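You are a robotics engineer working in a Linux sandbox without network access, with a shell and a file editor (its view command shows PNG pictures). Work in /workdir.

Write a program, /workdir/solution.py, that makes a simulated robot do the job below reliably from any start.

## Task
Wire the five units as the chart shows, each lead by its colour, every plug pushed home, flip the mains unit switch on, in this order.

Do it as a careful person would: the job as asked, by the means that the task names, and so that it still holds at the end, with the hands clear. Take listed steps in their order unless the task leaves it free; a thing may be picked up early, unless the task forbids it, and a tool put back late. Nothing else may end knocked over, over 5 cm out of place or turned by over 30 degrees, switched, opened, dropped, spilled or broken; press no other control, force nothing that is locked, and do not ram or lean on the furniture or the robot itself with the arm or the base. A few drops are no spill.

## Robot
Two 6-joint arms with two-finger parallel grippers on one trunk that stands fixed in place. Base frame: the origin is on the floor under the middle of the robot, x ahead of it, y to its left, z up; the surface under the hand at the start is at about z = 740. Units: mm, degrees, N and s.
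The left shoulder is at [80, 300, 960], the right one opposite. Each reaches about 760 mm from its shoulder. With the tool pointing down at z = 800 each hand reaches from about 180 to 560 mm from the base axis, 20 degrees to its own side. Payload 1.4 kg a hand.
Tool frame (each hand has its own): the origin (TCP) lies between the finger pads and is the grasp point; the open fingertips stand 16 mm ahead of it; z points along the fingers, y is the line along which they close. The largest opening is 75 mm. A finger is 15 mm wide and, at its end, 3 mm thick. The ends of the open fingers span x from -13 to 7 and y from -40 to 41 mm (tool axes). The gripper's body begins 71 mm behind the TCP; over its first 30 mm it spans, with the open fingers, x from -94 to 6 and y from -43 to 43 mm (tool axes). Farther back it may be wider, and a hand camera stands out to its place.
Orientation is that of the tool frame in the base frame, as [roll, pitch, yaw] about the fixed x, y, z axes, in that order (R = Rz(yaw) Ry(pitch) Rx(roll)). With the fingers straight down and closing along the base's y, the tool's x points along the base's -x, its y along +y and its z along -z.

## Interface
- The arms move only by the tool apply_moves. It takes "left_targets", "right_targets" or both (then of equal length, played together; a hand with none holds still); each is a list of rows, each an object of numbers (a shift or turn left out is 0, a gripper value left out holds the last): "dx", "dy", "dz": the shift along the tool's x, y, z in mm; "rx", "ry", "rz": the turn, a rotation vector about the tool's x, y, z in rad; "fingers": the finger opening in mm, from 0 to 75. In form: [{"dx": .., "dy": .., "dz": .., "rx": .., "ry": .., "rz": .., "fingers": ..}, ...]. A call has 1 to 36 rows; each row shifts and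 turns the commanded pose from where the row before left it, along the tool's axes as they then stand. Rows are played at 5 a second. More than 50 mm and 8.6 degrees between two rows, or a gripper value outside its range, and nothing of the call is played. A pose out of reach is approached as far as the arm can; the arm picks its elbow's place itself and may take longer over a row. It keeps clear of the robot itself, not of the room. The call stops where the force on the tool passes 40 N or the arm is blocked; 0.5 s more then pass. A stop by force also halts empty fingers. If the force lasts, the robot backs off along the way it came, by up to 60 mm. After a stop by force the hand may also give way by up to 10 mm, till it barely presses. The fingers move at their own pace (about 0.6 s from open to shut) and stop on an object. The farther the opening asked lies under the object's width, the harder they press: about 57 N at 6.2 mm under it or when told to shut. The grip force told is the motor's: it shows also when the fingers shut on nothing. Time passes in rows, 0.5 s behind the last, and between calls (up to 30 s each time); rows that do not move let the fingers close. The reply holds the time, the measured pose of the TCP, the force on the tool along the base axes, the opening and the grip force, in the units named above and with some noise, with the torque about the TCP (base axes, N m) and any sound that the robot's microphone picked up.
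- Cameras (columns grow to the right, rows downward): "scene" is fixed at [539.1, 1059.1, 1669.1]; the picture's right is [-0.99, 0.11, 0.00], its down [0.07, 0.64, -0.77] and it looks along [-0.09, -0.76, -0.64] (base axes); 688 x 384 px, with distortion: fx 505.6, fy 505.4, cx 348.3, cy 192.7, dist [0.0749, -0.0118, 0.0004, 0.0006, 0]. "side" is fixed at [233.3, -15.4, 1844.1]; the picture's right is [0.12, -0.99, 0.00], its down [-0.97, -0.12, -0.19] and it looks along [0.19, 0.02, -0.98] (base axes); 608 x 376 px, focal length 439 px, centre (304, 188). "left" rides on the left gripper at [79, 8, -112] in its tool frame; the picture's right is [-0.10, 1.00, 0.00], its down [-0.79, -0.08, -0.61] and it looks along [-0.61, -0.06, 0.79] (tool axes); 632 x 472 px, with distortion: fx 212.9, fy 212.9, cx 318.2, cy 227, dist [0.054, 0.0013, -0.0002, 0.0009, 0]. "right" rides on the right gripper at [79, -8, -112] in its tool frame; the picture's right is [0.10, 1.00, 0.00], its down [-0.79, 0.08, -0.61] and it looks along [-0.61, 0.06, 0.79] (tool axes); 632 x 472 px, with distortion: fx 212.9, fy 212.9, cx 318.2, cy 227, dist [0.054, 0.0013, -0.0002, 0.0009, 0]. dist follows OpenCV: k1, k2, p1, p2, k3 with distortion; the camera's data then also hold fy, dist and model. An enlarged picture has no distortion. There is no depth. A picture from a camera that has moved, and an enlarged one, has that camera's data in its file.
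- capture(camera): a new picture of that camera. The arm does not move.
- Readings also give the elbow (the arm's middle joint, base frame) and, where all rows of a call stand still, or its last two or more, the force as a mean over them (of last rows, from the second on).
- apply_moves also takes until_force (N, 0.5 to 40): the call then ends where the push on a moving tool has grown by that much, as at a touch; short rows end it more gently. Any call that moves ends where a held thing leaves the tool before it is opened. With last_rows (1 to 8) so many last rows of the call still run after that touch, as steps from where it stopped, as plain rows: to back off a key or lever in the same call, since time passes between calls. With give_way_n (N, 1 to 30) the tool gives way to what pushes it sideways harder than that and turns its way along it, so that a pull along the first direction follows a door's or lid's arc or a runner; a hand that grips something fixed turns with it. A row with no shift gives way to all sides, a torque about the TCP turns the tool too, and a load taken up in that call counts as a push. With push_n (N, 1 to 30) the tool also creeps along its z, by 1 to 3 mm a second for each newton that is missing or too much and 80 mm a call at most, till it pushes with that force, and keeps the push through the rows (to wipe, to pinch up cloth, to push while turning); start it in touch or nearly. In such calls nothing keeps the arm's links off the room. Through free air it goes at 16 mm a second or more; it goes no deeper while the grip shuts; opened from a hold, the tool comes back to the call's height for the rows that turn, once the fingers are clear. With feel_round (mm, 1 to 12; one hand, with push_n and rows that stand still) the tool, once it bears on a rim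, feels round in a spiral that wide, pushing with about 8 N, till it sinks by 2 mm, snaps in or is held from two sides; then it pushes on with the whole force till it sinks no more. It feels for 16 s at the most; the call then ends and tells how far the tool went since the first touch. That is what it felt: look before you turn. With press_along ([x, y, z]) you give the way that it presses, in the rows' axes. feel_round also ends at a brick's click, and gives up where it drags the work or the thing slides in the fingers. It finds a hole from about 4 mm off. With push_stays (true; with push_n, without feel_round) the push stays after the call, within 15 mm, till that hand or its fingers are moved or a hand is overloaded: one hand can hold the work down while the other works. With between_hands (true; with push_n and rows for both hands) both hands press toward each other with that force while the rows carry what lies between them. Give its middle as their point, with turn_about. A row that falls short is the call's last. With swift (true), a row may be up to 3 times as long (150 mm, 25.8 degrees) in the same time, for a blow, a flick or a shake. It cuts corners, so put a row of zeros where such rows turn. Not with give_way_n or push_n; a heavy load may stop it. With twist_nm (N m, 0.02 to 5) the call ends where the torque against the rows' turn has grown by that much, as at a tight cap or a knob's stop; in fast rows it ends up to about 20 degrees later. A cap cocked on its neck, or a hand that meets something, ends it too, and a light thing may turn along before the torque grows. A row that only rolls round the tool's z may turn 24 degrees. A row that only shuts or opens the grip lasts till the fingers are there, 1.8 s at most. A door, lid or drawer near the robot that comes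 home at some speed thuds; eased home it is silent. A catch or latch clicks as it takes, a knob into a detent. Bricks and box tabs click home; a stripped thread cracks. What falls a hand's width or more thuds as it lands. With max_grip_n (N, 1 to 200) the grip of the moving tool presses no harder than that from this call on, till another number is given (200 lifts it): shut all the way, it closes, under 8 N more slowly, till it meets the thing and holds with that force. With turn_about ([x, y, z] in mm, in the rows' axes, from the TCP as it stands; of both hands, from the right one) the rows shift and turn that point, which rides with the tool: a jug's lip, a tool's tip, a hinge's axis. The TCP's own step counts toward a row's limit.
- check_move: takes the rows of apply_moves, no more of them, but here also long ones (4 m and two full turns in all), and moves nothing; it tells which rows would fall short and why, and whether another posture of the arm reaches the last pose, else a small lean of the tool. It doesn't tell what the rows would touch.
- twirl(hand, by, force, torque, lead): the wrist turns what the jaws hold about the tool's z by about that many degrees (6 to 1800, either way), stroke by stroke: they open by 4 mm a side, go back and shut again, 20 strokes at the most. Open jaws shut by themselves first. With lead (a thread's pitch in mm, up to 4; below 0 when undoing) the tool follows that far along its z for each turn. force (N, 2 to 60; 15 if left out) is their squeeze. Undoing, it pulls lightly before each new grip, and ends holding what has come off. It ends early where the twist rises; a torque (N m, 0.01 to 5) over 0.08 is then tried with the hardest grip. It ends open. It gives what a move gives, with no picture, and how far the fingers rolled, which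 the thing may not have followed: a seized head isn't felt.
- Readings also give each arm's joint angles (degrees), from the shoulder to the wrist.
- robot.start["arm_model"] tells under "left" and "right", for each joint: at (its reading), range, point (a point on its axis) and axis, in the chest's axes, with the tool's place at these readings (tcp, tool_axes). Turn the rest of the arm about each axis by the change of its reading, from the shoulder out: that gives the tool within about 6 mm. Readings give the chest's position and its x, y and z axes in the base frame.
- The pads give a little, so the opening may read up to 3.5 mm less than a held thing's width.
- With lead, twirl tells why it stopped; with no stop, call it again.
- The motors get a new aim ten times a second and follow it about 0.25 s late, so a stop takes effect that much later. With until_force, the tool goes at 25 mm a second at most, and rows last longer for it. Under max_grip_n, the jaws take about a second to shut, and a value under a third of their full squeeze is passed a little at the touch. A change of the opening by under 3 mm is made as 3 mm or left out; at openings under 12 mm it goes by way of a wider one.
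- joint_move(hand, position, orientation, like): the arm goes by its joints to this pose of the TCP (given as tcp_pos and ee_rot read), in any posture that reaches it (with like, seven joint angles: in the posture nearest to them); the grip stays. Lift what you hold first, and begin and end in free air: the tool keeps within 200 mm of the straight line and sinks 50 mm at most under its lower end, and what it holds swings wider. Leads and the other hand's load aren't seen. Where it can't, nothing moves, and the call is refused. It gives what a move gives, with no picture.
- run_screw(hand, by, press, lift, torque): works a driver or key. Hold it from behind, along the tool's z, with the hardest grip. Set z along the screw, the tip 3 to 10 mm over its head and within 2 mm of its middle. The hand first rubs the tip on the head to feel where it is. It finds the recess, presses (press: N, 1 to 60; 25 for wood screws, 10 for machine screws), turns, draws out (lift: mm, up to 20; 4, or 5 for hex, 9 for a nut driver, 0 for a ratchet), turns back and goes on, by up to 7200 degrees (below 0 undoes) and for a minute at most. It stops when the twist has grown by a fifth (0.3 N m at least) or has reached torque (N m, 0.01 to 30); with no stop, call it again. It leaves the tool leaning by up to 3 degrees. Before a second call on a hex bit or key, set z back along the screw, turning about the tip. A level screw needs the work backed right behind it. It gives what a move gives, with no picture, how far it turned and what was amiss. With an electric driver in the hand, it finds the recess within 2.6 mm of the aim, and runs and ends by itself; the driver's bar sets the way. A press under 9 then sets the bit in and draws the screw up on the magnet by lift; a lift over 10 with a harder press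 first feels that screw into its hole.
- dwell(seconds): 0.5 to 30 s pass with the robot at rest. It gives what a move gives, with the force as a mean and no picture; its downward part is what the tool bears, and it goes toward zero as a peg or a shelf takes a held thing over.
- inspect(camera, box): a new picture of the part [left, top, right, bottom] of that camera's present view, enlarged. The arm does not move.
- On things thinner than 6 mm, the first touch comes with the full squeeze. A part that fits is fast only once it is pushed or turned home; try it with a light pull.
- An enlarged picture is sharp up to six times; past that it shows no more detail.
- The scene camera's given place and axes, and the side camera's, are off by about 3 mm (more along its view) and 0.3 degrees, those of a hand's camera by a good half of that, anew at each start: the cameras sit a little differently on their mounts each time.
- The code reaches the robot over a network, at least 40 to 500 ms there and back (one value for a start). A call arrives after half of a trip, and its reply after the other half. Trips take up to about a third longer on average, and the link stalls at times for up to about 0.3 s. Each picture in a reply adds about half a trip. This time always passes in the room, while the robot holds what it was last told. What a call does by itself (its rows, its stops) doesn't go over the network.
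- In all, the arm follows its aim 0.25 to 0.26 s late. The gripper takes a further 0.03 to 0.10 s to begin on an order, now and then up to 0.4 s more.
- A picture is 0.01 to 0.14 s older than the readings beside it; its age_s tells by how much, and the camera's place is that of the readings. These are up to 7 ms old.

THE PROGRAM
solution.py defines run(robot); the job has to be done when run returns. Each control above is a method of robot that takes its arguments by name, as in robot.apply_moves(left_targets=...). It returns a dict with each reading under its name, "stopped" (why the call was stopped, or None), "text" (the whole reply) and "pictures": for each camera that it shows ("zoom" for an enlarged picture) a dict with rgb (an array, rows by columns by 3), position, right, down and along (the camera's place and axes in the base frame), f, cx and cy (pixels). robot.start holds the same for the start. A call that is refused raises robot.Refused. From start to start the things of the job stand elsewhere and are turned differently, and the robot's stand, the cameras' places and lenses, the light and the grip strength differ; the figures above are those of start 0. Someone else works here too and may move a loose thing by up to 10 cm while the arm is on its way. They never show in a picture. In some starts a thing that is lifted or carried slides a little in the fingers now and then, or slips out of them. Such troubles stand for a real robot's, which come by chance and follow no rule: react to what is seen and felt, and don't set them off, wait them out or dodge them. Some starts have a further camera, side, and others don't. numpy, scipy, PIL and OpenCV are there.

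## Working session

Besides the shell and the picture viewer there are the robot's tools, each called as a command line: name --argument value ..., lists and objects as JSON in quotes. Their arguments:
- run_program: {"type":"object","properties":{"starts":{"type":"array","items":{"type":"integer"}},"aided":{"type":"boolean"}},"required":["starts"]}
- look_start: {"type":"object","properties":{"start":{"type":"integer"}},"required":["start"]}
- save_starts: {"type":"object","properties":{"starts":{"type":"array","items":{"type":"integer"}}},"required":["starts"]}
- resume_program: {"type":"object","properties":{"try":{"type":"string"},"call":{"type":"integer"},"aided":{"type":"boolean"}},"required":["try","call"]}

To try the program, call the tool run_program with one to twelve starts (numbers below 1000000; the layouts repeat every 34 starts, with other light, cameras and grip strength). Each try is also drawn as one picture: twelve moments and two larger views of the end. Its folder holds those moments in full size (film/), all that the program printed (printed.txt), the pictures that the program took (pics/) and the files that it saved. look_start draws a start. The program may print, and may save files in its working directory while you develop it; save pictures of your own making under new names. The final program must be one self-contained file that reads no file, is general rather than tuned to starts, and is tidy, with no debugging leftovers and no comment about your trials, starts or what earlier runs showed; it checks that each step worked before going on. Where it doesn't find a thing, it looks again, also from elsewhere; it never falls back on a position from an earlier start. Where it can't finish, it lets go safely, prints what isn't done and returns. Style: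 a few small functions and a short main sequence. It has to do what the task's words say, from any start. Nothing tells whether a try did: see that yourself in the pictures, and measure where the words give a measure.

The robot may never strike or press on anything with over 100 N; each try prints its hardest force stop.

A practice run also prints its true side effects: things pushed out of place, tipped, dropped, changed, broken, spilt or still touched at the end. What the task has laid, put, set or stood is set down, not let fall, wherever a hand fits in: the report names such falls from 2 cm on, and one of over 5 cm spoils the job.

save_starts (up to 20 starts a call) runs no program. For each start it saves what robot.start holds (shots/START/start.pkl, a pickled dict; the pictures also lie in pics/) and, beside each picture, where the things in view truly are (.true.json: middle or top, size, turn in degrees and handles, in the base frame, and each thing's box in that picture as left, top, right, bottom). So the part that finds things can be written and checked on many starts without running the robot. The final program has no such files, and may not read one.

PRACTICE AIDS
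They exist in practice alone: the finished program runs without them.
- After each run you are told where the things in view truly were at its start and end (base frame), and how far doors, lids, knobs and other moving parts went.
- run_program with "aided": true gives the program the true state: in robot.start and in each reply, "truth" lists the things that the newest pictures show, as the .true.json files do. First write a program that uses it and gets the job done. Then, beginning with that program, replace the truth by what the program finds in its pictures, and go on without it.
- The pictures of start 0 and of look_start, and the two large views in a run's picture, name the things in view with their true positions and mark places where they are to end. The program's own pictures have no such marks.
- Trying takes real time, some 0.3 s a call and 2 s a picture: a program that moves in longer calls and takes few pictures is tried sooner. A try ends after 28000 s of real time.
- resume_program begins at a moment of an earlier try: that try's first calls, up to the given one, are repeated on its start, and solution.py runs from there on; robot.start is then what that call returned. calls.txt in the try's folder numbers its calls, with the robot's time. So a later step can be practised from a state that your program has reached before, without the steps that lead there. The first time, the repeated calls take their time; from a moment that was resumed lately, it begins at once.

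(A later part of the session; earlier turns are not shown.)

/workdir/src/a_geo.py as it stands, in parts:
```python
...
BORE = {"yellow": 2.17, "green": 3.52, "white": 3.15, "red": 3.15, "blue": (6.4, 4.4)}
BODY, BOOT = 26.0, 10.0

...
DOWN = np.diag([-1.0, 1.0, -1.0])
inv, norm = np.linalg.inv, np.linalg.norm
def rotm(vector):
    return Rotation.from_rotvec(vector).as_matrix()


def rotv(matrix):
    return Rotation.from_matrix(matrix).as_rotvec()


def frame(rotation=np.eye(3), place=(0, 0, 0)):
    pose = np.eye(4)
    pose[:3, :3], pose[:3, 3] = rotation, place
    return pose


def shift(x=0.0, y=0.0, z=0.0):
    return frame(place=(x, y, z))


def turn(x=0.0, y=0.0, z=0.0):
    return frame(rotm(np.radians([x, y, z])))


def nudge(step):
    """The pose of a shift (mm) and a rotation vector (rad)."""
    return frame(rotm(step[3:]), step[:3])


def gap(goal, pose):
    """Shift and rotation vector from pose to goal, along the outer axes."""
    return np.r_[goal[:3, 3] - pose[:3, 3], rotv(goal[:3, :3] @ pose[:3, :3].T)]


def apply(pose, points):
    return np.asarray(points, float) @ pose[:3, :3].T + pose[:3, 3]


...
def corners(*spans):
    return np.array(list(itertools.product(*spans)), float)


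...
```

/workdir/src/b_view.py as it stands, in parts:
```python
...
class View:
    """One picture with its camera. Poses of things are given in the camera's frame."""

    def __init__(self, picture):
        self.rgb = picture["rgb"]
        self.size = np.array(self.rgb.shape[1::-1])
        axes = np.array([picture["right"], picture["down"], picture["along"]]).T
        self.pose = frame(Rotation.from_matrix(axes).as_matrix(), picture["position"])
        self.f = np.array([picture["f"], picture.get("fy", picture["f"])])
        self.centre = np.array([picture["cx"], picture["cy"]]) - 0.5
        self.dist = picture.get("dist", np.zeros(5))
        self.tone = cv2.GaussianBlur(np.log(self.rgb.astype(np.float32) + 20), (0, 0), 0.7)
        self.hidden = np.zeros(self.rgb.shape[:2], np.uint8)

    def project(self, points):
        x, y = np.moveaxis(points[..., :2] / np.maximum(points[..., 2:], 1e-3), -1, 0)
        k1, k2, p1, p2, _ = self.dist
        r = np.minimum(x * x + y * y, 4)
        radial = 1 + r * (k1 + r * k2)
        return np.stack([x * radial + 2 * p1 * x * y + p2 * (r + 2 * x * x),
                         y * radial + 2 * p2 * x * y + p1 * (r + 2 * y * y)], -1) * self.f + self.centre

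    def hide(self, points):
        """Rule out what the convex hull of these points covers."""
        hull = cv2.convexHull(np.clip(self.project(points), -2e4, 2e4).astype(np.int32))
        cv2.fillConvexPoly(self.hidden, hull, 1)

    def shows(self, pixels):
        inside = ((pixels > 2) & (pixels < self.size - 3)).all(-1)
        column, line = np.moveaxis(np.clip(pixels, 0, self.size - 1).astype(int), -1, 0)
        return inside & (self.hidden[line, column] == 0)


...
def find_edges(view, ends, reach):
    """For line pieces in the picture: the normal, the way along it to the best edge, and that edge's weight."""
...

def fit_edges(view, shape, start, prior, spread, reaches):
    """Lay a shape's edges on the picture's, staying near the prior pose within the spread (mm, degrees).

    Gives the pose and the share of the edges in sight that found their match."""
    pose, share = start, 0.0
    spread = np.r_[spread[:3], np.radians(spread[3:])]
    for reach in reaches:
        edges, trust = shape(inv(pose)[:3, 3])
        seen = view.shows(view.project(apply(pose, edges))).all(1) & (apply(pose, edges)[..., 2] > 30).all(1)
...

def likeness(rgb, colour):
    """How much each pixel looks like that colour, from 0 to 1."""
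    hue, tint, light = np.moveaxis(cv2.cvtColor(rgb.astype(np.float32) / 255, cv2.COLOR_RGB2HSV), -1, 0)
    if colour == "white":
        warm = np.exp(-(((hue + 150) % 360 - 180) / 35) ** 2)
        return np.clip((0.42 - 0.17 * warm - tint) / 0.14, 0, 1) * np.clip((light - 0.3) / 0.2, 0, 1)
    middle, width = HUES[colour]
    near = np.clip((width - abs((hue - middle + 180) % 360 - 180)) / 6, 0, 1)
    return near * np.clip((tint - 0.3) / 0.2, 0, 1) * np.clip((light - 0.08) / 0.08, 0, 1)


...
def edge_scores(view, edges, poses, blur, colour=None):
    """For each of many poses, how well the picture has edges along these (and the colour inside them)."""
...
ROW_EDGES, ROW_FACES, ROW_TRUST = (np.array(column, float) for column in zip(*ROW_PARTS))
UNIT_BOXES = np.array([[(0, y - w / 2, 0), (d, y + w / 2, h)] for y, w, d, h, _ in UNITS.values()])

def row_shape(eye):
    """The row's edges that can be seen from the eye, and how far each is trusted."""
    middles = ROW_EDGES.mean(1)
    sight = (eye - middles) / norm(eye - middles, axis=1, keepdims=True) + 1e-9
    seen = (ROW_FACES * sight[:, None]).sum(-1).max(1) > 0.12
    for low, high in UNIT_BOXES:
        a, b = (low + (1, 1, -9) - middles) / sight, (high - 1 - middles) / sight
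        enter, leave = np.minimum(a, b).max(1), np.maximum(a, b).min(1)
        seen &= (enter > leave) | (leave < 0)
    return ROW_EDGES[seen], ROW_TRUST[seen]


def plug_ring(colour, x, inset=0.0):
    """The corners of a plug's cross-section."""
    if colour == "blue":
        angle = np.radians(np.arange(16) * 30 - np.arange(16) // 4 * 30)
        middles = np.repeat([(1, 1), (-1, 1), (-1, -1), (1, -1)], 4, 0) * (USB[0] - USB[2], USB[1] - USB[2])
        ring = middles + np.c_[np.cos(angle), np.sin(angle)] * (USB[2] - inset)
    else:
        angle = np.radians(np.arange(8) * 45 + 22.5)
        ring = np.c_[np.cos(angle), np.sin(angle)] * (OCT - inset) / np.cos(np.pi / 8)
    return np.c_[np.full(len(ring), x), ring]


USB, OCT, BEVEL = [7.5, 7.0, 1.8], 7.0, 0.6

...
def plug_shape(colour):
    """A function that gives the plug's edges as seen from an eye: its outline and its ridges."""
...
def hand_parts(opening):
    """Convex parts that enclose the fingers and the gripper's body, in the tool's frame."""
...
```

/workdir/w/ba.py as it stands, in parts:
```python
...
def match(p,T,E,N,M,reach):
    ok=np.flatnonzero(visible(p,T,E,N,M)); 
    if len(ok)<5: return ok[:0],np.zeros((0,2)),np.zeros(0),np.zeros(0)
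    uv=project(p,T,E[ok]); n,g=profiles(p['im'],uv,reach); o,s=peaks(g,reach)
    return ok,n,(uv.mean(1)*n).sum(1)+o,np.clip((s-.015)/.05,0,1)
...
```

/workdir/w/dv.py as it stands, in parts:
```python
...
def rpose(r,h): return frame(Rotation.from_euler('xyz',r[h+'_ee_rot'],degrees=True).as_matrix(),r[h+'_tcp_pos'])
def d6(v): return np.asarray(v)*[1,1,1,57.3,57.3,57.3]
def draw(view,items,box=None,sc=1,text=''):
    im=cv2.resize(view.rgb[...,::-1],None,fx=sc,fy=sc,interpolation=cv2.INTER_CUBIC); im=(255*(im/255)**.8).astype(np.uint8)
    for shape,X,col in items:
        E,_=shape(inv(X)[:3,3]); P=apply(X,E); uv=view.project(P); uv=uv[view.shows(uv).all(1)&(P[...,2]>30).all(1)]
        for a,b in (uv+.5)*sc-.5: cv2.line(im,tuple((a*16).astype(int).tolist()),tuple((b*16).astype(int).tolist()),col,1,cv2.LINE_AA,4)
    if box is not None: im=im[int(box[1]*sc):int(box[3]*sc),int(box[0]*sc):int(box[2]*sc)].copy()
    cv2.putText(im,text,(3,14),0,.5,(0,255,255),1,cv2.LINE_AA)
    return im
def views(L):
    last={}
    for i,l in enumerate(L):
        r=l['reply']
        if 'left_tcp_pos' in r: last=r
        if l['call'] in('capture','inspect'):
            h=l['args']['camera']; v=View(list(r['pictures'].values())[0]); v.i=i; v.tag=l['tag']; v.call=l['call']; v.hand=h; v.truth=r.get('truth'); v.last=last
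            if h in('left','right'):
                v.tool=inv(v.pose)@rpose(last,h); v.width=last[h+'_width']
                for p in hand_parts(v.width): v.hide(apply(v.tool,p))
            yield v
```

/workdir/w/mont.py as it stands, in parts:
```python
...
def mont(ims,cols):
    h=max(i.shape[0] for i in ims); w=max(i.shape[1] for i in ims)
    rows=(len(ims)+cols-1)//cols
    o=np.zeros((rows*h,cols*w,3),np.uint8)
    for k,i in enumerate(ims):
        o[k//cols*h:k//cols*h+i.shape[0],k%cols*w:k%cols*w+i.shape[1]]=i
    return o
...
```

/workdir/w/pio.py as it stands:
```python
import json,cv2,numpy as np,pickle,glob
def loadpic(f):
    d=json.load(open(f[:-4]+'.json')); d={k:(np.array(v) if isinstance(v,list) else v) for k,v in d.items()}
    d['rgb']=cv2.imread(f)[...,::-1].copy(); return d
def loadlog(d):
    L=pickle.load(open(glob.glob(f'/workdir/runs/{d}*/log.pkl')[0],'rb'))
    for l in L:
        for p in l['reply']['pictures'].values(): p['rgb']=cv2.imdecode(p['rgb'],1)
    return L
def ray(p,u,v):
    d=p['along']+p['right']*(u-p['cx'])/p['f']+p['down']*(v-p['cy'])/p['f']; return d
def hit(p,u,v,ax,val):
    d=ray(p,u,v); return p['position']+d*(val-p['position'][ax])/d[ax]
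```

View /workdir/w/m.png

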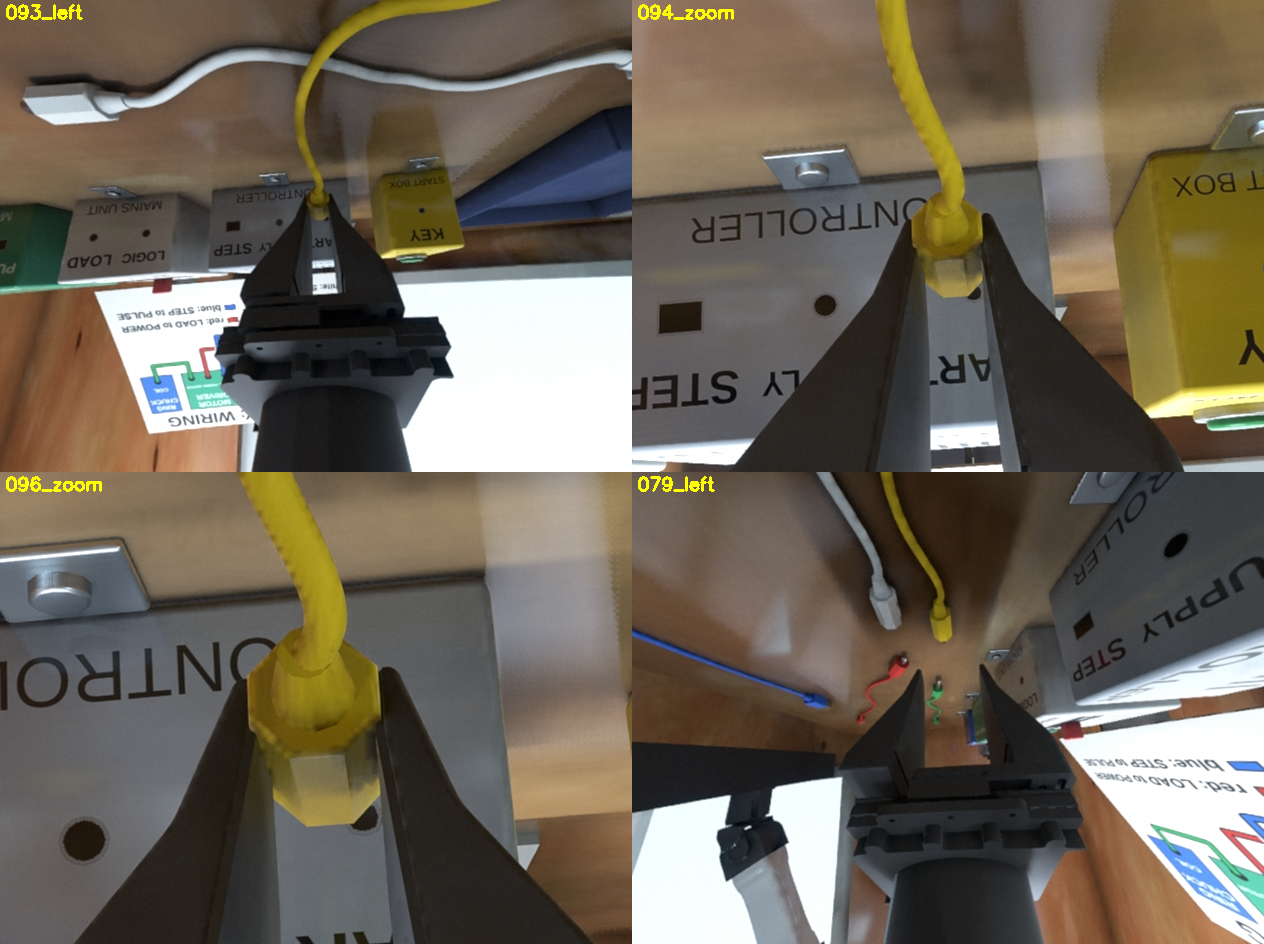

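```bash
cd /workdir && cat runs/008_start0/pics/093_left.json; echo; cat runs/008_start0/pics/094_zoom.json; echo; cat runs/008_start0/pics/096_zoom.json; echo; cat runs/007_start1/solution.py | sed -n '/^def main/,$p'; python3 - <<'E'
import sys; sys.path.insert(0,'w')
from pio import *
L=loadlog('008')
print(L[92]['reply']['text']); print(L[1]['reply']['text']); print(L[93]['reply']['text']); print(L[92]['reply'].keys())
E
```

```text
{"position": [339.1, 242.4, 830.4], "right": [0.0897, 0.9944, 0.0562], "down": [0.2546, -0.0774, 0.9639], "along": [0.9629, -0.0722, -0.2602], "f": 212.9, "cx": 318.2, "cy": 227.0, "fy": 212.9, "dist": [0.054, 0.0013, -0.0002, 0.0009, 0], "model": "radial", "age_s": 0.031}
{"position": [339.1, 242.4, 830.4], "right": [0.0895, 0.9944, 0.0562], "down": [0.2546, -0.0774, 0.964], "along": [0.9629, -0.072, -0.2601], "f": 676.7, "cx": 316.9, "cy": 320.1, "age_s": 0.045}
{"position": [339.2, 242.4, 830.4], "right": [0.0895, 0.9944, 0.0562], "down": [0.2545, -0.0774, 0.964], "along": [0.963, -0.072, -0.26], "f": 1274.0, "cx": 317.3, "cy": 396.7, "age_s": 0.039}
def main(robot):
    t0=time.time()
    h='left'; K=Kin(robot.start,h)
    T=frame(grip(0,38),[430,150,820]); r=jm(robot,h,T); q0,_=K.ik(T); C=[T]
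    def play(qs,tag):
        rows=[]
        for q in qs:
            B=K.fk(q); rows.append(row(C[0],B)); C[0]=B
        robot.tag=(tag,qs[-1]); return robot.apply_moves(left_targets=rows)
    for j in range(6):
        q=q0.copy()
        for s in [1]*7+[-1]*14+[1]*7:
            q=q+np.eye(6)[j]*s*np.radians(.2); play([q],('ramp',j))
    rng=np.random.default_rng(0)
    for per,amp,n in ((2,1.2,16),(4,1.2,24),(4,1.2,36),(6,1.0,36)):
        for k in range(4):
            q=q0+rng.normal(0,.015,6); play([q],'jump')
            play([q+np.radians(amp)*(1-i/(n-1))*(1 if i%per<per/2 else -1)*np.array([.6,1,1,1,.6,.6]) for i in range(n)],('dither',per,amp,n))
    print(time.time()-t0)
clock: 92.5
left_tcp_pos: [494.5, 231.9, 804.9]
left_ee_rot: [-179.8, 38.1, 180.0]
left_ft_force: [-3.9, 0.4, 0.7]
left_mean force: [-3.69, 0.12, 0.89]
left_wrist_torque: [-0.01, -0.14, 0.03]
left_width: 12.7
left_grip_force: 56.7
left_joint angles: [10.4, 27.8, 0.0, 119.0, -4.5, 96.1, 8.2]
left_elbow: [201.2, 273.6, 1194.1]
right_tcp_pos: [399.6, -300.4, 895.2]
right_ee_rot: [179.8, -0.6, -179.9]
right_ft_force: [1.2, 0.3, -1.4]
right_mean force: [0.49, -0.01, -0.73]
right_wrist_torque: [0.03, -0.03, 0.0]
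right_width: 34.8
right_grip_force: 0.2
right_joint angles: [-0.1, 27.3, 0.0, 90.1, 63.2, 89.8, -0.3]
right_elbow: [201.0, -300.1, 1194.9]
left joints allow a turn about the tool's z of: [130.0, -110.0]
chest position: [0.0, -0.0, 960.1]
chest axes: [[1.0, 0.0, 0.0], [0.0, 1.0, 0.0], [0.0, 0.0, 1.0]]
clock: 1.4
left_tcp_pos: [289.5, -50.1, 861.8]
left_ee_rot: [-179.6, 37.2, 98.8]
left_ft_force: [0.4, -0.5, -1.6]
left_wrist_torque: [-0.01, -0.06, 0.1]
left_width: 74.9
left_grip_force: 0.1
left_joint angles: [52.3, 18.2, 0.0, 116.1, 12.3, 72.7, -23.8]
left_elbow: [123.0, 218.9, 1211.0]
right_tcp_pos: [397.7, -299.3, 884.6]
right_ee_rot: [-179.4, 0.3, -179.2]
right_ft_force: [-0.4, 0.6, 0.1]
right_wrist_torque: [-0.01, -0.04, -0.01]
right_width: 74.9
right_grip_force: 0.0
right_joint angles: [0.4, 26.7, 0.0, 93.4, 59.6, 90.6, -0.4]
right_elbow: [198.0, -298.7, 1195.9]
chest position: [-0.1, -0.0, 960.1]
chest axes: [[1.0, 0.0, 0.0], [0.0, 1.0, 0.0], [0.0, 0.0, 1.0]]
clock: 93.3
left_tcp_pos: [494.6, 232.0, 801.1]
left_ee_rot: [-180.0, 37.1, 179.8]
left_ft_force: [-4.7, -0.2, 0.7]
left_wrist_torque: [-0.03, -0.06, 0.01]
left_width: 12.7
left_grip_force: 56.8
left_joint angles: [10.4, 28.7, 0.0, 118.0, -3.3, 96.1, 8.2]
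left_elbow: [204.0, 274.0, 1192.1]
right_tcp_pos: [399.6, -300.4, 895.3]
right_ee_rot: [179.8, -0.6, -179.9]
right_ft_force: [1.0, -0.2, -1.3]
right_wrist_torque: [0.04, -0.03, 0.06]
right_width: 34.8
right_grip_force: 0.0
right_joint angles: [-0.1, 27.3, 0.0, 90.1, 63.2, 89.8, -0.3]
right_elbow: [201.0, -300.1, 1194.9]
left joints allow a turn about the tool's z of: [130.0, -110.0]
chest position: [0.0, -0.0, 960.1]
chest axes: [[1.0, 0.0, 0.0], [0.0, 1.0, 0.0], [0.0, 0.0, 1.0]]
dict_keys(['stopped', 'text', 'clock', 'left_tcp_pos', 'left_ee_rot', 'left_ft_force', 'left_mean force', 'left_wrist_torque', 'left_width', 'left_grip_force', 'left_joint angles', 'left_elbow', 'right_tcp_pos', 'right_ee_rot', 'right_ft_force', 'right_mean force', 'right_wrist_torque', 'right_width', 'right_grip_force', 'right_joint angles', 'right_elbow', "left joints allow a turn about the tool's z of", 'chest position', 'chest axes', 'truth', 'pictures'])
```

```bash
cd /workdir && python3 - <<'E'
s=open('src/a_geo.py').read()
s=s.replace('''    return Rotation.from_rotvec(vector).as_matrix()''','''    return cv2.Rodrigues(np.array(vector, float))[0]''')
s=s.replace("BODY, BOOT = 26.0, 10.0","BODY, BOOT, ACROSS = 26.0, 10.0, 14.0")
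open('src/a_geo.py','w').write(s)
s=open('src/b_view.py').read()
s=s.replace('"""One picture with its camera. Poses of things are given in the camera\'s frame."""','"""One picture with its camera."""')
s=s.replace('''        self.f = np.array(''','''        self.eye = self.pose[:3, 3]
        self.f = np.array(''')
s=s.replace('''        x, y = np.moveaxis(points[..., :2] / np.maximum(points[..., 2:], 1e-3), -1, 0)''','''        points = (points - self.eye) @ self.pose[:3, :3]
        x, y = np.moveaxis(points[..., :2] / np.maximum(points[..., 2:], 1e-3), -1, 0)''')
a=s.index('def fit_edges'); b=s.index('def likeness')
s=s[:a]+'''def fit_edges(views, shape, start, prior, spread, reaches):
    """Lay a shape's edges on those in the pictures, staying near the prior pose within the spread (mm, degrees).

    Gives the pose and the share of the edges in sight that found their match."""
    pose, share = start, 0.0
    spread = np.r_[spread[:3], np.radians(spread[3:])]
    for reach in reaches:
        matches = []
        for view in views:
            edges, trust = shape(apply(inv(pose), view.eye))
            ends = view.project(apply(pose, edges))
            seen = view.shows(ends).all(1)
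            if seen.sum() >= 6:
                normal, way, weight = find_edges(view, ends[seen], reach)
                goal = (ends[seen].mean(1) * normal).sum(1) + way
                matches.append((view, edges[seen], normal, goal, weight, trust[seen]))
        if not matches:
            return pose, 0.0
        weight, trust = (np.concatenate([match[k] for match in matches]) for k in (4, 5))

        def misfit(trial):
            return np.concatenate([(view.project(apply(trial, edges)).mean(1) * normal).sum(1) - goal
                                   for view, edges, normal, goal, _, _ in matches])

        for _ in range(4):
            error = misfit(pose)
            slopes = np.array([misfit(pose @ nudge(step)) - error for step in np.diag(spread * 1e-3)]).T * 1e3
            firm = trust * weight / (max(0.6, reach / 4) ** 2 + error ** 2) / 2
            off = gap(inv(prior) @ pose, np.eye(4)) / spread
            step = np.linalg.solve((slopes.T * firm) @ slopes + np.eye(6), -(slopes.T * firm) @ error - off)
            pose = pose @ nudge(step * spread)
        share = np.average(np.minimum(2 * weight, 1) * (abs(misfit(pose)) < 1.5), weights=trust)
    return pose, share


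'''+s[b:]
a=s.index('def row_shape'); b=s.index('def plug_ring')
s=s[:a]+'''def row_shape(origin=(0, 0, 0)):
    """A function that gives the row's edges as seen from an eye, about this origin, and how far each is trusted."""
    def shape(eye):
        middles = ROW_EDGES.mean(1)
        sight = eye + origin - middles
        sight = sight / norm(sight, axis=1, keepdims=True) + 1e-9
        seen = (ROW_FACES * sight[:, None]).sum(-1).max(1) > 0.12
        for low, high in UNIT_BOXES:
            a, b = (low + (1, 1, -9) - middles) / sight, (high - 1 - middles) / sight
            enter, leave = np.minimum(a, b).max(1), np.maximum(a, b).min(1)
            seen &= (enter > leave) | (leave < 0)
        return ROW_EDGES[seen] - origin, ROW_TRUST[seen]
    return shape


'''+s[b:]
s=s.replace("USB, OCT, BEVEL = [7.5, 7.0, 1.8], 7.0, 0.6","USB, OCT, BEVEL = [7.5, 7.0, 2.2], 7.0, 1.0")
open('src/b_view.py','w').write(s)
s=open('w/dv.py').read()
s=s.replace("E,_=shape(inv(X)[:3,3]); P=apply(X,E); uv=view.project(P); uv=uv[view.shows(uv).all(1)&(P[...,2]>30).all(1)]","E,_=shape(apply(inv(X),view.eye)); P=apply(X,E); uv=view.project(P); uv=uv[view.shows(uv).all(1)]")
s=s.replace("""                v.tool=inv(v.pose)@rpose(last,h); v.width=last[h+'_width']
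                for p in hand_parts(v.width): v.hide(apply(v.tool,p))""","""                v.tool=rpose(last,h); v.width=last[h+'_width']""")
s+='''def mask(v):
    for p in hand_parts(v.width): v.hide(apply(v.tool,p))
    return v
'''
open('w/dv.py','w').write(s)
E
cat > src/c_arm.py <<'E'


# ---------------------------------------------------------------- the arms

JOINTS = [0, 1, 3, 4, 5, 6]
STIFFNESS = np.array([80, 80, 80, 10, 10, 10]) * 1e3  # N mm for each radian
SHAKE = np.radians([0.7, 1.2, 1.0, 1.1, 0.8, 0.7])  # a little more than friction holds each joint by
LEVER = np.array([1, 1, 1, 200, 200, 200])  # weighs turns against shifts


class Arm:
    """One arm: its kinematics, its last readings and the pose it was last told to take (aim)."""

    def __init__(self, robot, hand):
        self.robot, self.hand = robot, hand
        model, chest = robot.start["arm_model"][hand], np.array(robot.start["chest position"])
        self.rest = np.radians(model["at"])[JOINTS]
        self.low, self.high = np.radians(model["range"])[JOINTS].T
        self.points = np.array(model["point"])[JOINTS] + chest
        self.axes = np.array(model["axis"])[JOINTS] / norm(np.array(model["axis"])[JOINTS], axis=1, keepdims=True)
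        self.rest_pose = frame(rotm(rotv(np.array(model["tool_axes"]).T)), model["tcp"] + chest)
        self.read(robot.start)
        self.aim = self.pose
        self.mount = inv(self.pose) @ View(robot.start["pictures"][hand]).pose

    def forward(self, angles):
        """The tool's pose at these joint angles, and the Jacobian."""
        pose, axes, points = np.eye(4), [], []
        for axis, point, angle in zip(self.axes, self.points, angles - self.rest):
            axes.append(pose[:3, :3] @ axis)
            points.append(apply(pose, point))
            rotation = rotm(axis * angle)
            pose = pose @ frame(rotation, point - rotation @ point)
        pose = pose @ self.rest_pose
        return pose, np.c_[np.cross(axes, pose[:3, 3] - points), axes].T

    def inverse(self, goal, angles=None):
        """The joint angles for a pose, whatever their limits; None where it is out of reach."""
        angles = self.rest if angles is None else angles
        for _ in range(40):
            pose, jacobian = self.forward(angles)
            error, jacobian = gap(goal, pose) * LEVER, jacobian * LEVER[:, None]
            if norm(error) < 0.02:
                return angles
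            step = np.linalg.solve(jacobian.T @ jacobian + 25 * np.eye(6), jacobian.T @ error)
            angles = angles + step * min(1, 0.4 / abs(step).max())
        return None

    def read(self, reply):
        def own(name):
            return reply[f"{self.hand}_{name}"]
        self.pose = frame(Rotation.from_euler("xyz", own("ee_rot"), degrees=True).as_matrix(), own("tcp_pos"))
        self.angles = np.radians(own("joint angles"))[JOINTS]
        self.force, self.opening = np.array(own("ft_force")), own("width")
        self.stopped, self.reply = reply["stopped"], reply

    def travel(self, goal):
        """Go through free air by the joints."""
        euler = Rotation.from_matrix(goal[:3, :3]).as_euler("xyz", degrees=True)
        self.read(self.robot.joint_move(hand=self.hand, position=goal[:3, 3].tolist(), orientation=euler.tolist()))
        self.aim = goal

    def play(self, poses, fingers=None, **options):
        """Go through these poses, five a second."""
        rows = []
        for pose in poses:
            step = gap(inv(self.aim) @ pose, np.eye(4))
            rows.append(dict(zip(("dx", "dy", "dz", "rx", "ry", "rz"), step.tolist())))
            self.aim = pose
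        if fingers is not None:
            rows[0]["fingers"] = fingers
        for first in range(0, len(rows), 36):
            self.read(self.robot.apply_moves(**{self.hand + "_targets": rows[first:first + 36]}, **options))

    def glide(self, goal, pace=20, **options):
        self.play(line(self.aim, goal, pace), **options)

    def grip(self, opening):
        self.play([self.aim], opening)

    def shake(self, goal, rows=12, strength=1.0):
        """Poses that swing every joint about the goal, less and less, so that friction holds none aside."""
        angles = self.inverse(goal, self.angles)
        back = inv(self.forward(angles)[0]) @ goal
        sizes = np.linspace(strength, 0.2, rows - 1) * (-1) ** np.arange(rows - 1)
        return [self.forward(angles + SHAKE * size)[0] @ back for size in sizes] + [goal]

    def look(self):
        return View(self.robot.capture(camera=self.hand)["pictures"][self.hand])


def line(start, goal, pace):
    """Poses along the straight way, no farther apart than the pace (mm)."""
    way = gap(goal, start)
    count = int(max(norm(way[:3]) / pace, norm(way[3:]) / min(0.13, pace / 100))) + 1
    return [moved(start, way * (k + 1) / count) for k in range(count)]


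def moved(pose, way):
    """The pose after a shift and a turn about its own origin, along the outer axes."""
    return frame(rotm(way[3:]) @ pose[:3, :3], pose[:3, 3] + way[:3])


def grasp(tilt):
    """The tool's pose in the frame of the plug that it holds, leaning back by the tilt."""
    return shift(-21, 0, 10) @ turn(y=-tilt) @ frame(DOWN)
E
cat > w/t.py <<'E'
from dv import *
import time
L=loadlog('008'); V={v.i:v for v in views(L)}
print([(i,v.tag[0] if isinstance(v.tag[0],str) else '',v.call) for i,v in V.items()][-8:])
v,z3,z6=mask(V[93]),mask(V[94]),V[96]
org=np.array([0,194,40.]); sh=row_shape(org); X0=shift(525.7,40.5,740)@shift(*org)
t=time.time()
E,_=sh(apply(inv(X0),v.eye))
poses=np.array([v.pose@turn(*a)@inv(v.pose)@X0 for a in corners(range(-8,9),range(-8,9),range(-6,7,3))])
sc=edge_scores(v,E,poses,2); print(np.sort(sc)[::-1][[0,1,2,5,20,100]],time.time()-t)
B=poses[sc.argmax()]
X,s=fit_edges([v],sh,B,B,(8,8,8,3,3,3),(6,4,3,2)); print(d6(gap(X,X0)),s)
X,s=fit_edges([v,z3],sh,X,B,(8,8,8,3,3,3),(5,3,2)); print(d6(gap(X,X0)),s,time.time()-t)
P0=z6.tool@inv(grasp(38)); ps=plug_shape('yellow')
E,_=ps(apply(inv(P0),z6.eye))
poses=np.array([P0@shift(x,0,z)@turn(y=a) for x,z,a in corners(range(-8,9,2),range(-4,5),range(-12,13,3))])
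sc=edge_scores(z6,E,poses,3,'yellow'); B=poses[sc.argmax()]
P,s=fit_edges([z6],ps,B,P0,(5,2,3,2,8,2),(10,6,4,3,3)); print(d6(gap(inv(P0)@P,np.eye(4))),s)
print(d6(gap(inv(X)@P@shift(14),np.eye(4))))
print([t for t in z6.truth if t['name']=='yellow plug'])
cv2.imwrite('/workdir/w/m.png',mont([draw(v,[(sh,X,(0,0,255))],(100,100,500,340),1.58),draw(z6,[(sh,X,(0,0,255)),(ps,P,(255,0,0))])],2))
E
python3 w/t.py
```

```text
[(76, 'yellow', 'inspect'), (79, 'yellow', 'capture'), (80, 'yellow', 'inspect'), (81, 'yellow', 'capture'), (82, 'yellow', 'inspect'), (90, 'press', 'capture'), (99, 'press', 'capture'), (108, 'press', 'capture')]Traceback (most recent call last):
  File "/workdir/w/t.py", line 5, in <module>
    v,z3,z6=mask(V[93]),mask(V[94]),V[96]
                 ~^^^^
KeyError: 93
```

```bash
cd /workdir && sed -i 's/V\[93\]/V[79]/;s/V\[94\]/V[80]/;s/V\[96\]/V[82]/' w/t.py && python3 w/t.py
```

```text
[(76, 'yellow', 'inspect'), (79, 'yellow', 'capture'), (80, 'yellow', 'inspect'), (81, 'yellow', 'capture'), (82, 'yellow', 'inspect'), (90, 'press', 'capture'), (99, 'press', 'capture'), (108, 'press', 'capture')]
[0.33 0.19 0.15 0.15 0.12 0.09] 0.3730299472808838
[ 2.82  1.44 -8.29 -0.53  0.46 -1.09] 0.9101868461665816
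[ 3.07  1.32 -8.51 -0.55  1.46 -1.14] 0.8855739485767868 0.4138972759246826
[-2.12  0.84 -0.83  0.25  0.1  -0.56] 0.7792521432419508
[-25.89  -3.53   5.46   0.65  -0.65  -0.14]
[{'name': 'yellow plug', 'centre': [389.0, 378.0, 747.0], 'size': [14.0, 14.0, 50.0], 'yaw': -16.0, 'tilt': 90, 'foot_top_z': [737.0, 757.0]}, {'name': 'yellow plug', 'centre': [479.0, 230.0, 784.0], 'size': [14.0, 14.0, 50.0], 'yaw': -90.0, 'tilt': 92, 'foot_top_z': [776.0, 792.0]}]
```

View /workdir/w/m.png

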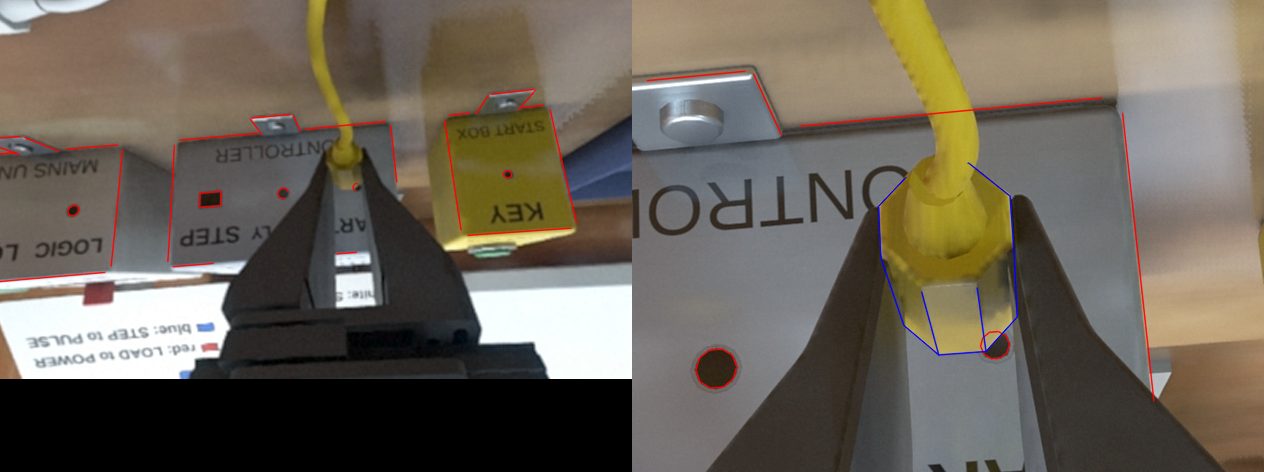

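```bash
cd /workdir && cat > w/dev.py <<'E'
import time, pickle
np.set_printoptions(precision=2,suppress=True,linewidth=200)
LOG=[]
def d6(v): return np.asarray(v)*[1,1,1,57.3,57.3,57.3]
class Logged:
    """records every call"""
    def __init__(s,robot): s.r=robot; s.start=robot.start; s.Refused=robot.Refused; s.tag=''
    def __getattr__(s,n):
        def f(**k):
            r=getattr(s.r,n)(**k); c=dict(r)
            c['pictures']=pack(r)
            LOG.append(dict(call=n,args=k,tag=s.tag,reply=c))
            return r
        return f
def pack(r): return {k:{**v,'rgb':cv2.imencode('.jpg',v['rgb'],[1,97,cv2.IMWRITE_JPEG_SAMPLING_FACTOR,cv2.IMWRITE_JPEG_SAMPLING_FACTOR_444])[1]} for k,v in r.get('pictures',{}).items()}
def save_log(robot):
    pickle.dump([dict(call='start',args={},tag='',reply={**robot.start,'pictures':pack(robot.start)})]+LOG,open('log.pkl','wb'))
def extra(r):
    return ' | '.join(l for l in r['text'].split('\n') if not l.startswith(('left','right','chest','clock')))
def show(tag,a):
    print(len(LOG),tag,a.reply['clock'],a.pose[:3,3],a.reply[a.hand+'_ee_rot'],'F',a.force,a.reply[a.hand+'_wrist_torque'],a.opening,a.stopped or '',extra(a.reply))
def run(robot):
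    robot=Logged(robot); t0=time.time()
    try: main(robot)
    finally: save_log(robot); print('real',round(time.time()-t0))
E
cat > w/e5.py <<'E'
def zoom(arm,u,v,half):
    return View(arm.robot.inspect(camera=arm.hand,box=[u-half,v-half*3//4,u+half,v+half*3//4])['pictures']['zoom'])
def masked(arm,v):
    for p in hand_parts(arm.opening): v.hide(apply(arm.pose,p))
    return v
def measure(arm,colour,y,X0,P0,coarse):
    v=masked(arm,arm.look()); z6=zoom(arm,318,200,53); z3=masked(arm,zoom(arm,318,210,110))
    sh=row_shape((0,y,40)); ps=plug_shape(colour); B=X0
    if coarse:
        E,_=sh(apply(inv(X0),v.eye))
        poses=np.array([v.pose@turn(*a)@inv(v.pose)@X0 for a in corners(range(-8,9),range(-8,9),range(-6,7,3))])
        B=poses[edge_scores(v,E,poses,2).argmax()]
    X,s=fit_edges([v],sh,B,B,(8,8,8,3,3,3),(6,4,3,2)); X,s=fit_edges([v,z3],sh,X,B,(8,8,8,3,3,3),(5,3,2))
    P0=arm.pose@P0; E,_=ps(apply(inv(P0),z6.eye))
    poses=np.array([P0@shift(x,0,z)@turn(y=a) for x,z,a in corners(range(-8,9,2),range(-4,5),range(-12,13,3))])
    B=poses[edge_scores(z6,E,poses,3,colour).argmax()]
    P,s2=fit_edges([z6],ps,B,P0,(5,2,3,2,8,2),(10,6,4,3,3))
    print(len(LOG),'  tip',d6(gap(inv(X)@P@shift(PIN[colour]),np.eye(4))),'inhand',d6(gap(grasp(38)@inv(arm.pose)@P,np.eye(4))),round(s,2),round(s2,2),[(t['centre'],t['yaw'],t['tilt']) for t in LOG[-1]['reply'].get('truth',[]) if t['name']==colour+' plug' and t['centre'][2]>760])
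    return X,inv(arm.pose)@P
def settle(arm,goal,n=2):
    for k in range(n):
        arm.play(line(arm.aim,moved(goal,arm.bias),10)+arm.shake(moved(goal,arm.bias)))
        e=gap(goal,arm.pose); arm.bias=arm.bias+e*0.8; print('   settle err',d6(e),'bias',d6(arm.bias))
def pressing(arm,goal,point,force):
    q=arm.inverse(goal,arm.angles); T,J=arm.forward(q)
    return arm.forward(q+J.T@np.r_[force,np.cross(point-goal[:3,3],force)]/STIFFNESS)[0]@inv(T)@goal
def main(robot):
    truth=robot.start['truth']; arms={h:Arm(robot,h) for h in('left','right')}
    sw=[t for t in truth if 'switch' in t['name']][0]['centre']; ROW=shift(sw[0]-47.3,sw[1]-8.5,740)
    for name,h,sel,sock,mode in(('yellow','left',-1,'START','ff'),('green','right',-1,'COIL','feel'),('blue','left',-1,'STEP','ff'),('red','right',1,'LOAD','feel')):
        arm=arms[h]; arm.bias=np.zeros(6); pin=PIN[name]; y=SOCKETS[sock]
        if name=='green': sel=1; sock='MOTOR'; y=SOCKETS[sock]
        t=[t for t in truth if t['name']==name+' plug' and np.cos(np.radians(t['yaw']))*sel>0][0]
        P=frame(rotm([0,0,np.radians(t['yaw']+90)]),t['centre'])@shift(t['size'][2]/2-pin)
        up=lambda z:shift(z=z)@P@grasp(38)
        robot.tag=(name,'pick'); arm.travel(up(110)); arm.glide(up(15),fingers=34); arm.glide(up(-8),4); arm.grip(0); show(name,arm)
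        arm.glide(up(45)); H=inv(grasp(38)); X=ROW@shift(0,y,40)
        at=lambda d,dy=0,dz=0:X@shift(-pin+d,dy,dz)@inv(H)
        if name=='green': arm.glide(shift(-70,0,0)@up(45))
        arm.glide(at(-45)); arm.glide(at(-25)); arm.play(arm.shake(arm.aim)); robot.tag=(name,'front')
        X,H=measure(arm,name,y,X,H,True)
        settle(arm,at(-10)); X,H=measure(arm,name,y,X,H,False)
        settle(arm,at(-7),1); X,H=measure(arm,name,y,X,H,False)
        robot.tag=(name,'in')
        if mode=='ff':
            for d in(-3,1,5):
                g=moved(at(d),arm.bias); arm.play(arm.shake(g,8,.9)); show(d,arm); print('     ',d6(gap(inv(X)@arm.pose@H@shift(pin),np.eye(4))))
            measure(arm,name,y,X,H,False)
            for F in(3,6,10,15,20,25,30):
                d=apply(inv(X)@arm.pose@H,(pin,0,0))[0]
                g=pressing(arm,moved(at(d),arm.bias),X[:3,3],X[:3,0]*F); arm.play(line(arm.aim,g,5)+[g]*2); show(F,arm); print('     ',d6(gap(inv(X)@arm.pose@H@shift(pin),np.eye(4))))
                if arm.stopped: break
            measure(arm,name,y,X,H,False)
            d=apply(inv(X)@arm.pose@H,(pin,0,0))[0]
            arm.glide(moved(at(d),arm.bias),10); show('relax',arm)
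        else:
            if name=='red': settle(arm,at(-5,2,-1.5),1)
            along=(arm.pose[:3,:3].T@X[:3,0]).tolist()
            for k in range(2):
                arm.play([arm.aim]*10,push_n=25,press_along=along,**(dict(feel_round=5) if k==0 else {})); show('feel',arm); print('     ',d6(gap(inv(X)@arm.pose@H@shift(pin),np.eye(4))))
                measure(arm,name,y,X,H,False)
            print(robot.check_move(**{h+'_targets':[dict(dz=-1)]})['text'])
        measure(arm,name,y,X,H,False)
        arm.grip(30); show('open',arm); arm.glide(shift(-30,0,60)@arm.aim); show('away',arm); arm.look()
        print([(t['centre'],t['yaw'],t['tilt']) for t in LOG[-1]['reply'].get('truth',[]) if t['name']==name+' plug'],X[:3,3])
        arm.travel(frame(DOWN,[380,300 if h=='left' else -300,900]))
E
cat > w/mk.sh <<'E'
cd /workdir; cat src/*.py w/dev.py w/$1.py > solution.py; python3 -m pyflakes solution.py 2>/dev/null | head; python3 -c "import ast;ast.parse(open('solution.py').read())"
E
sh w/mk.sh e5
```

```text
(no output)
```

run_program --starts '[0]' --aided true

```text
start 0: the program ran to its end; ended at 224 s after 160 calls; force stops 0; side effects: none; picture: runs/009_start0/film.png
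truly, at the start (base frame, mm): yellow lead middle [439.0, 217.0, 744.0]; yellow plug middle [424.0, 330.0, 747.0], turned 8.0 degrees; yellow plug middle [454.0, 105.0, 747.0], turned -172.0 degrees; green lead middle [457.0, -172.0, 744.0]; green plug middle [455.0, -41.0, 747.0], turned 1.0 degrees; green plug middle [459.0, -303.0, 747.0], turned -179.0 degrees; white lead middle [425.0, 263.0, 743.0]; white plug middle [434.0, 397.0, 747.0], turned -4.0 degrees; white plug middle [416.0, 128.0, 747.0], turned 176.0 degrees; red lead middle [356.0, -87.0, 743.0]; red plug middle [412.0, 35.0, 747.0], turned -25.0 degrees; red plug middle [299.0, -210.0, 747.0], turned 155.0 degrees; blue lead middle [267.0, 116.0, 743.0]; blue plug middle [243.0, 293.0, 747.0], turned 8.0 degrees; blue plug middle [290.0, -60.0, 747.0], turned -172.0 degrees; mains unit switch middle [573.0, 49.0, 828.0], slid to 0.0 (shut 0.0, open 18.0)
truly, at the end (base frame, mm): yellow lead middle [302.0, 315.0, 744.0]; yellow plug middle [349.0, 415.0, 747.0], turned -38.0 degrees; yellow plug middle [327.0, 220.0, 747.0], turned -143.0 degrees; green lead middle [427.0, -207.0, 759.0]; green plug middle [515.0, -154.0, 780.0], turned -89.0 degrees; green plug middle [430.0, -329.0, 747.0], turned -157.0 degrees; white lead middle [375.0, 258.0, 743.0]; white plug middle [430.0, 379.0, 747.0], turned -18.0 degrees; white plug middle [287.0, 156.0, 747.0], turned 127.0 degrees; red lead middle [395.0, -33.0, 743.0]; red plug middle [506.0, 24.0, 748.0], turned -79.0 degrees; red plug middle [319.0, -141.0, 747.0], turned 157.0 degrees; blue lead middle [217.0, 231.0, 743.0]; blue plug middle [208.0, 381.0, 747.0], turned -25.0 degrees; blue plug middle [344.0, 186.0, 748.0], turned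 -80.0 degrees; mains unit switch middle [573.0, 49.0, 828.0], slid to 0.0 (shut 0.0, open 18.0)
truly, parts that move: mains unit switch slides from 0 (shut) to 18 (open) mm: 0 at the start, 0 to 0 on the way, 0 at the end
.95 -2.09  0.49 -0.89  0.7 ] 0.53 0.92 []
120 open 165.1 [366.9 179.  759.2] [175.2, 10.2, 171.1] F [5.7 0.5 8. ] [-0.2, -0.11, 0.12] 29.8  stops so far: 2
121 away 166.5 [324.4 188.4 805.9] [173.6, -1.7, 170.0] F [ 1.2  0.1 -2.5] [0.07, -0.09, -0.03] 30.0  stops so far: 2
[([208.0, 381.0, 747.0], -25.0, 90), ([344.0, 186.0, 748.0], -80.0, 86)] [528.26 147.8  772.96]
127 red 173.5 [410.1  30.9 757.3] [-179.5, 38.6, -114.8] F [-1.8 -0.2  2. ] [-0.06, 0.03, -0.01] 12.7  stops so far: 2
134   tip [-27.9   -2.78  -2.66   0.78   1.06  -0.39] inhand [-0.81 -1.17  0.5   0.21  0.27  0.07] 0.9 0.77 [([476.0, 13.0, 777.0], -90.0, 90)]
   settle err [ 1.96  0.03  0.2   0.   -0.25 -0.18] bias [ 1.57  0.03  0.16  0.   -0.2  -0.15]
   settle err [-0.04  0.43  0.7   0.3   0.06 -0.03] bias [ 1.53  0.37  0.72  0.24 -0.16 -0.17]
139   tip [-6.78 -0.32 -1.13 -0.59 -1.56 -0.14] inhand [ 2.6  -1.31 -0.11 -0.04 -1.38  0.02] 0.85 0.73 [([494.0, 16.0, 779.0], -90.0, 91)]
   settle err [-1.87 -1.14 -2.25 -0.19  0.05  0.11] bias [ 0.04 -0.54 -1.08  0.09 -0.12 -0.09]
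143   tip [-7.32 -0.2   2.13  0.54  1.36 -0.4 ] inhand [-0.31 -1.89  0.23  0.4   0.33 -0.04] 0.81 0.78 [([496.0, 16.0, 783.0], -90.0, 89)]
   settle err [ 1.26  1.36  5.4   0.24 -0.34 -0.06] bias [ 1.04  0.55  3.24  0.29 -0.39 -0.14]
145 feel 216.0 [505.9  21.  785.6] [-175.2, 25.1, -172.0] F [-9.7  2.3 -0.5] [-0.12, -0.4, -0.12] 12.7  the right tool went since the first touch: [2.5, 0.2, -1.1] | stops so far: 2
      [  6.5    4.11 -12.91  -3.72  13.27   4.48]
148   tip [ -0.47   8.1  -14.01  -4.19  14.63   5.08] inhand [-2.21 -1.48  0.88  0.09  1.02  0.28] 0.87 0.74 [([506.0, 22.0, 771.0], -85.0, 77)]
149 feel 218.7 [502.6  18.2 788.3] [-173.5, 17.9, -171.2] F [-19.2  -0.7   3.1] [0.06, -0.84, -0.28] 12.7  stops so far: 2
      [  0.99   0.68 -13.43  -5.98  20.28   4.7 ]
152   tip [ -2.18   3.46 -10.7   -6.27  24.8    4.1 ] inhand [-2.08 -1.47  0.92 -0.18  1.18 -0.01] 0.28 0.69 [([500.0, 20.0, 774.0], -84.0, 70)]
every row is in reach
156   tip [ -0.65   2.03 -11.88  -6.2   24.17   4.8 ] inhand [-2.7  -1.49  1.07 -0.04  1.53  0.01] 0.33 0.73 [([500.0, 20.0, 774.0], -84.0, 70)]
157 open 221.2 [501.4  25.3 788.4] [-174.6, 18.1, -170.9] F [-19.9  -0.5   2.2] [0.02, -0.87, -0.34] 29.5  stops so far: 2
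158 away 222.7 [518.4  19.8 828.6] [-174.8, 25.0, -173.5] F [ 2.9  8.4 -5.9] [0.08, 0.04, -0.12] 29.5  stops so far: 2
[([506.0, 24.0, 748.0], -79.0, 93), ([319.0, -141.0, 747.0], 157.0, 90)] [527.32  16.71 782.33]
real 320
```

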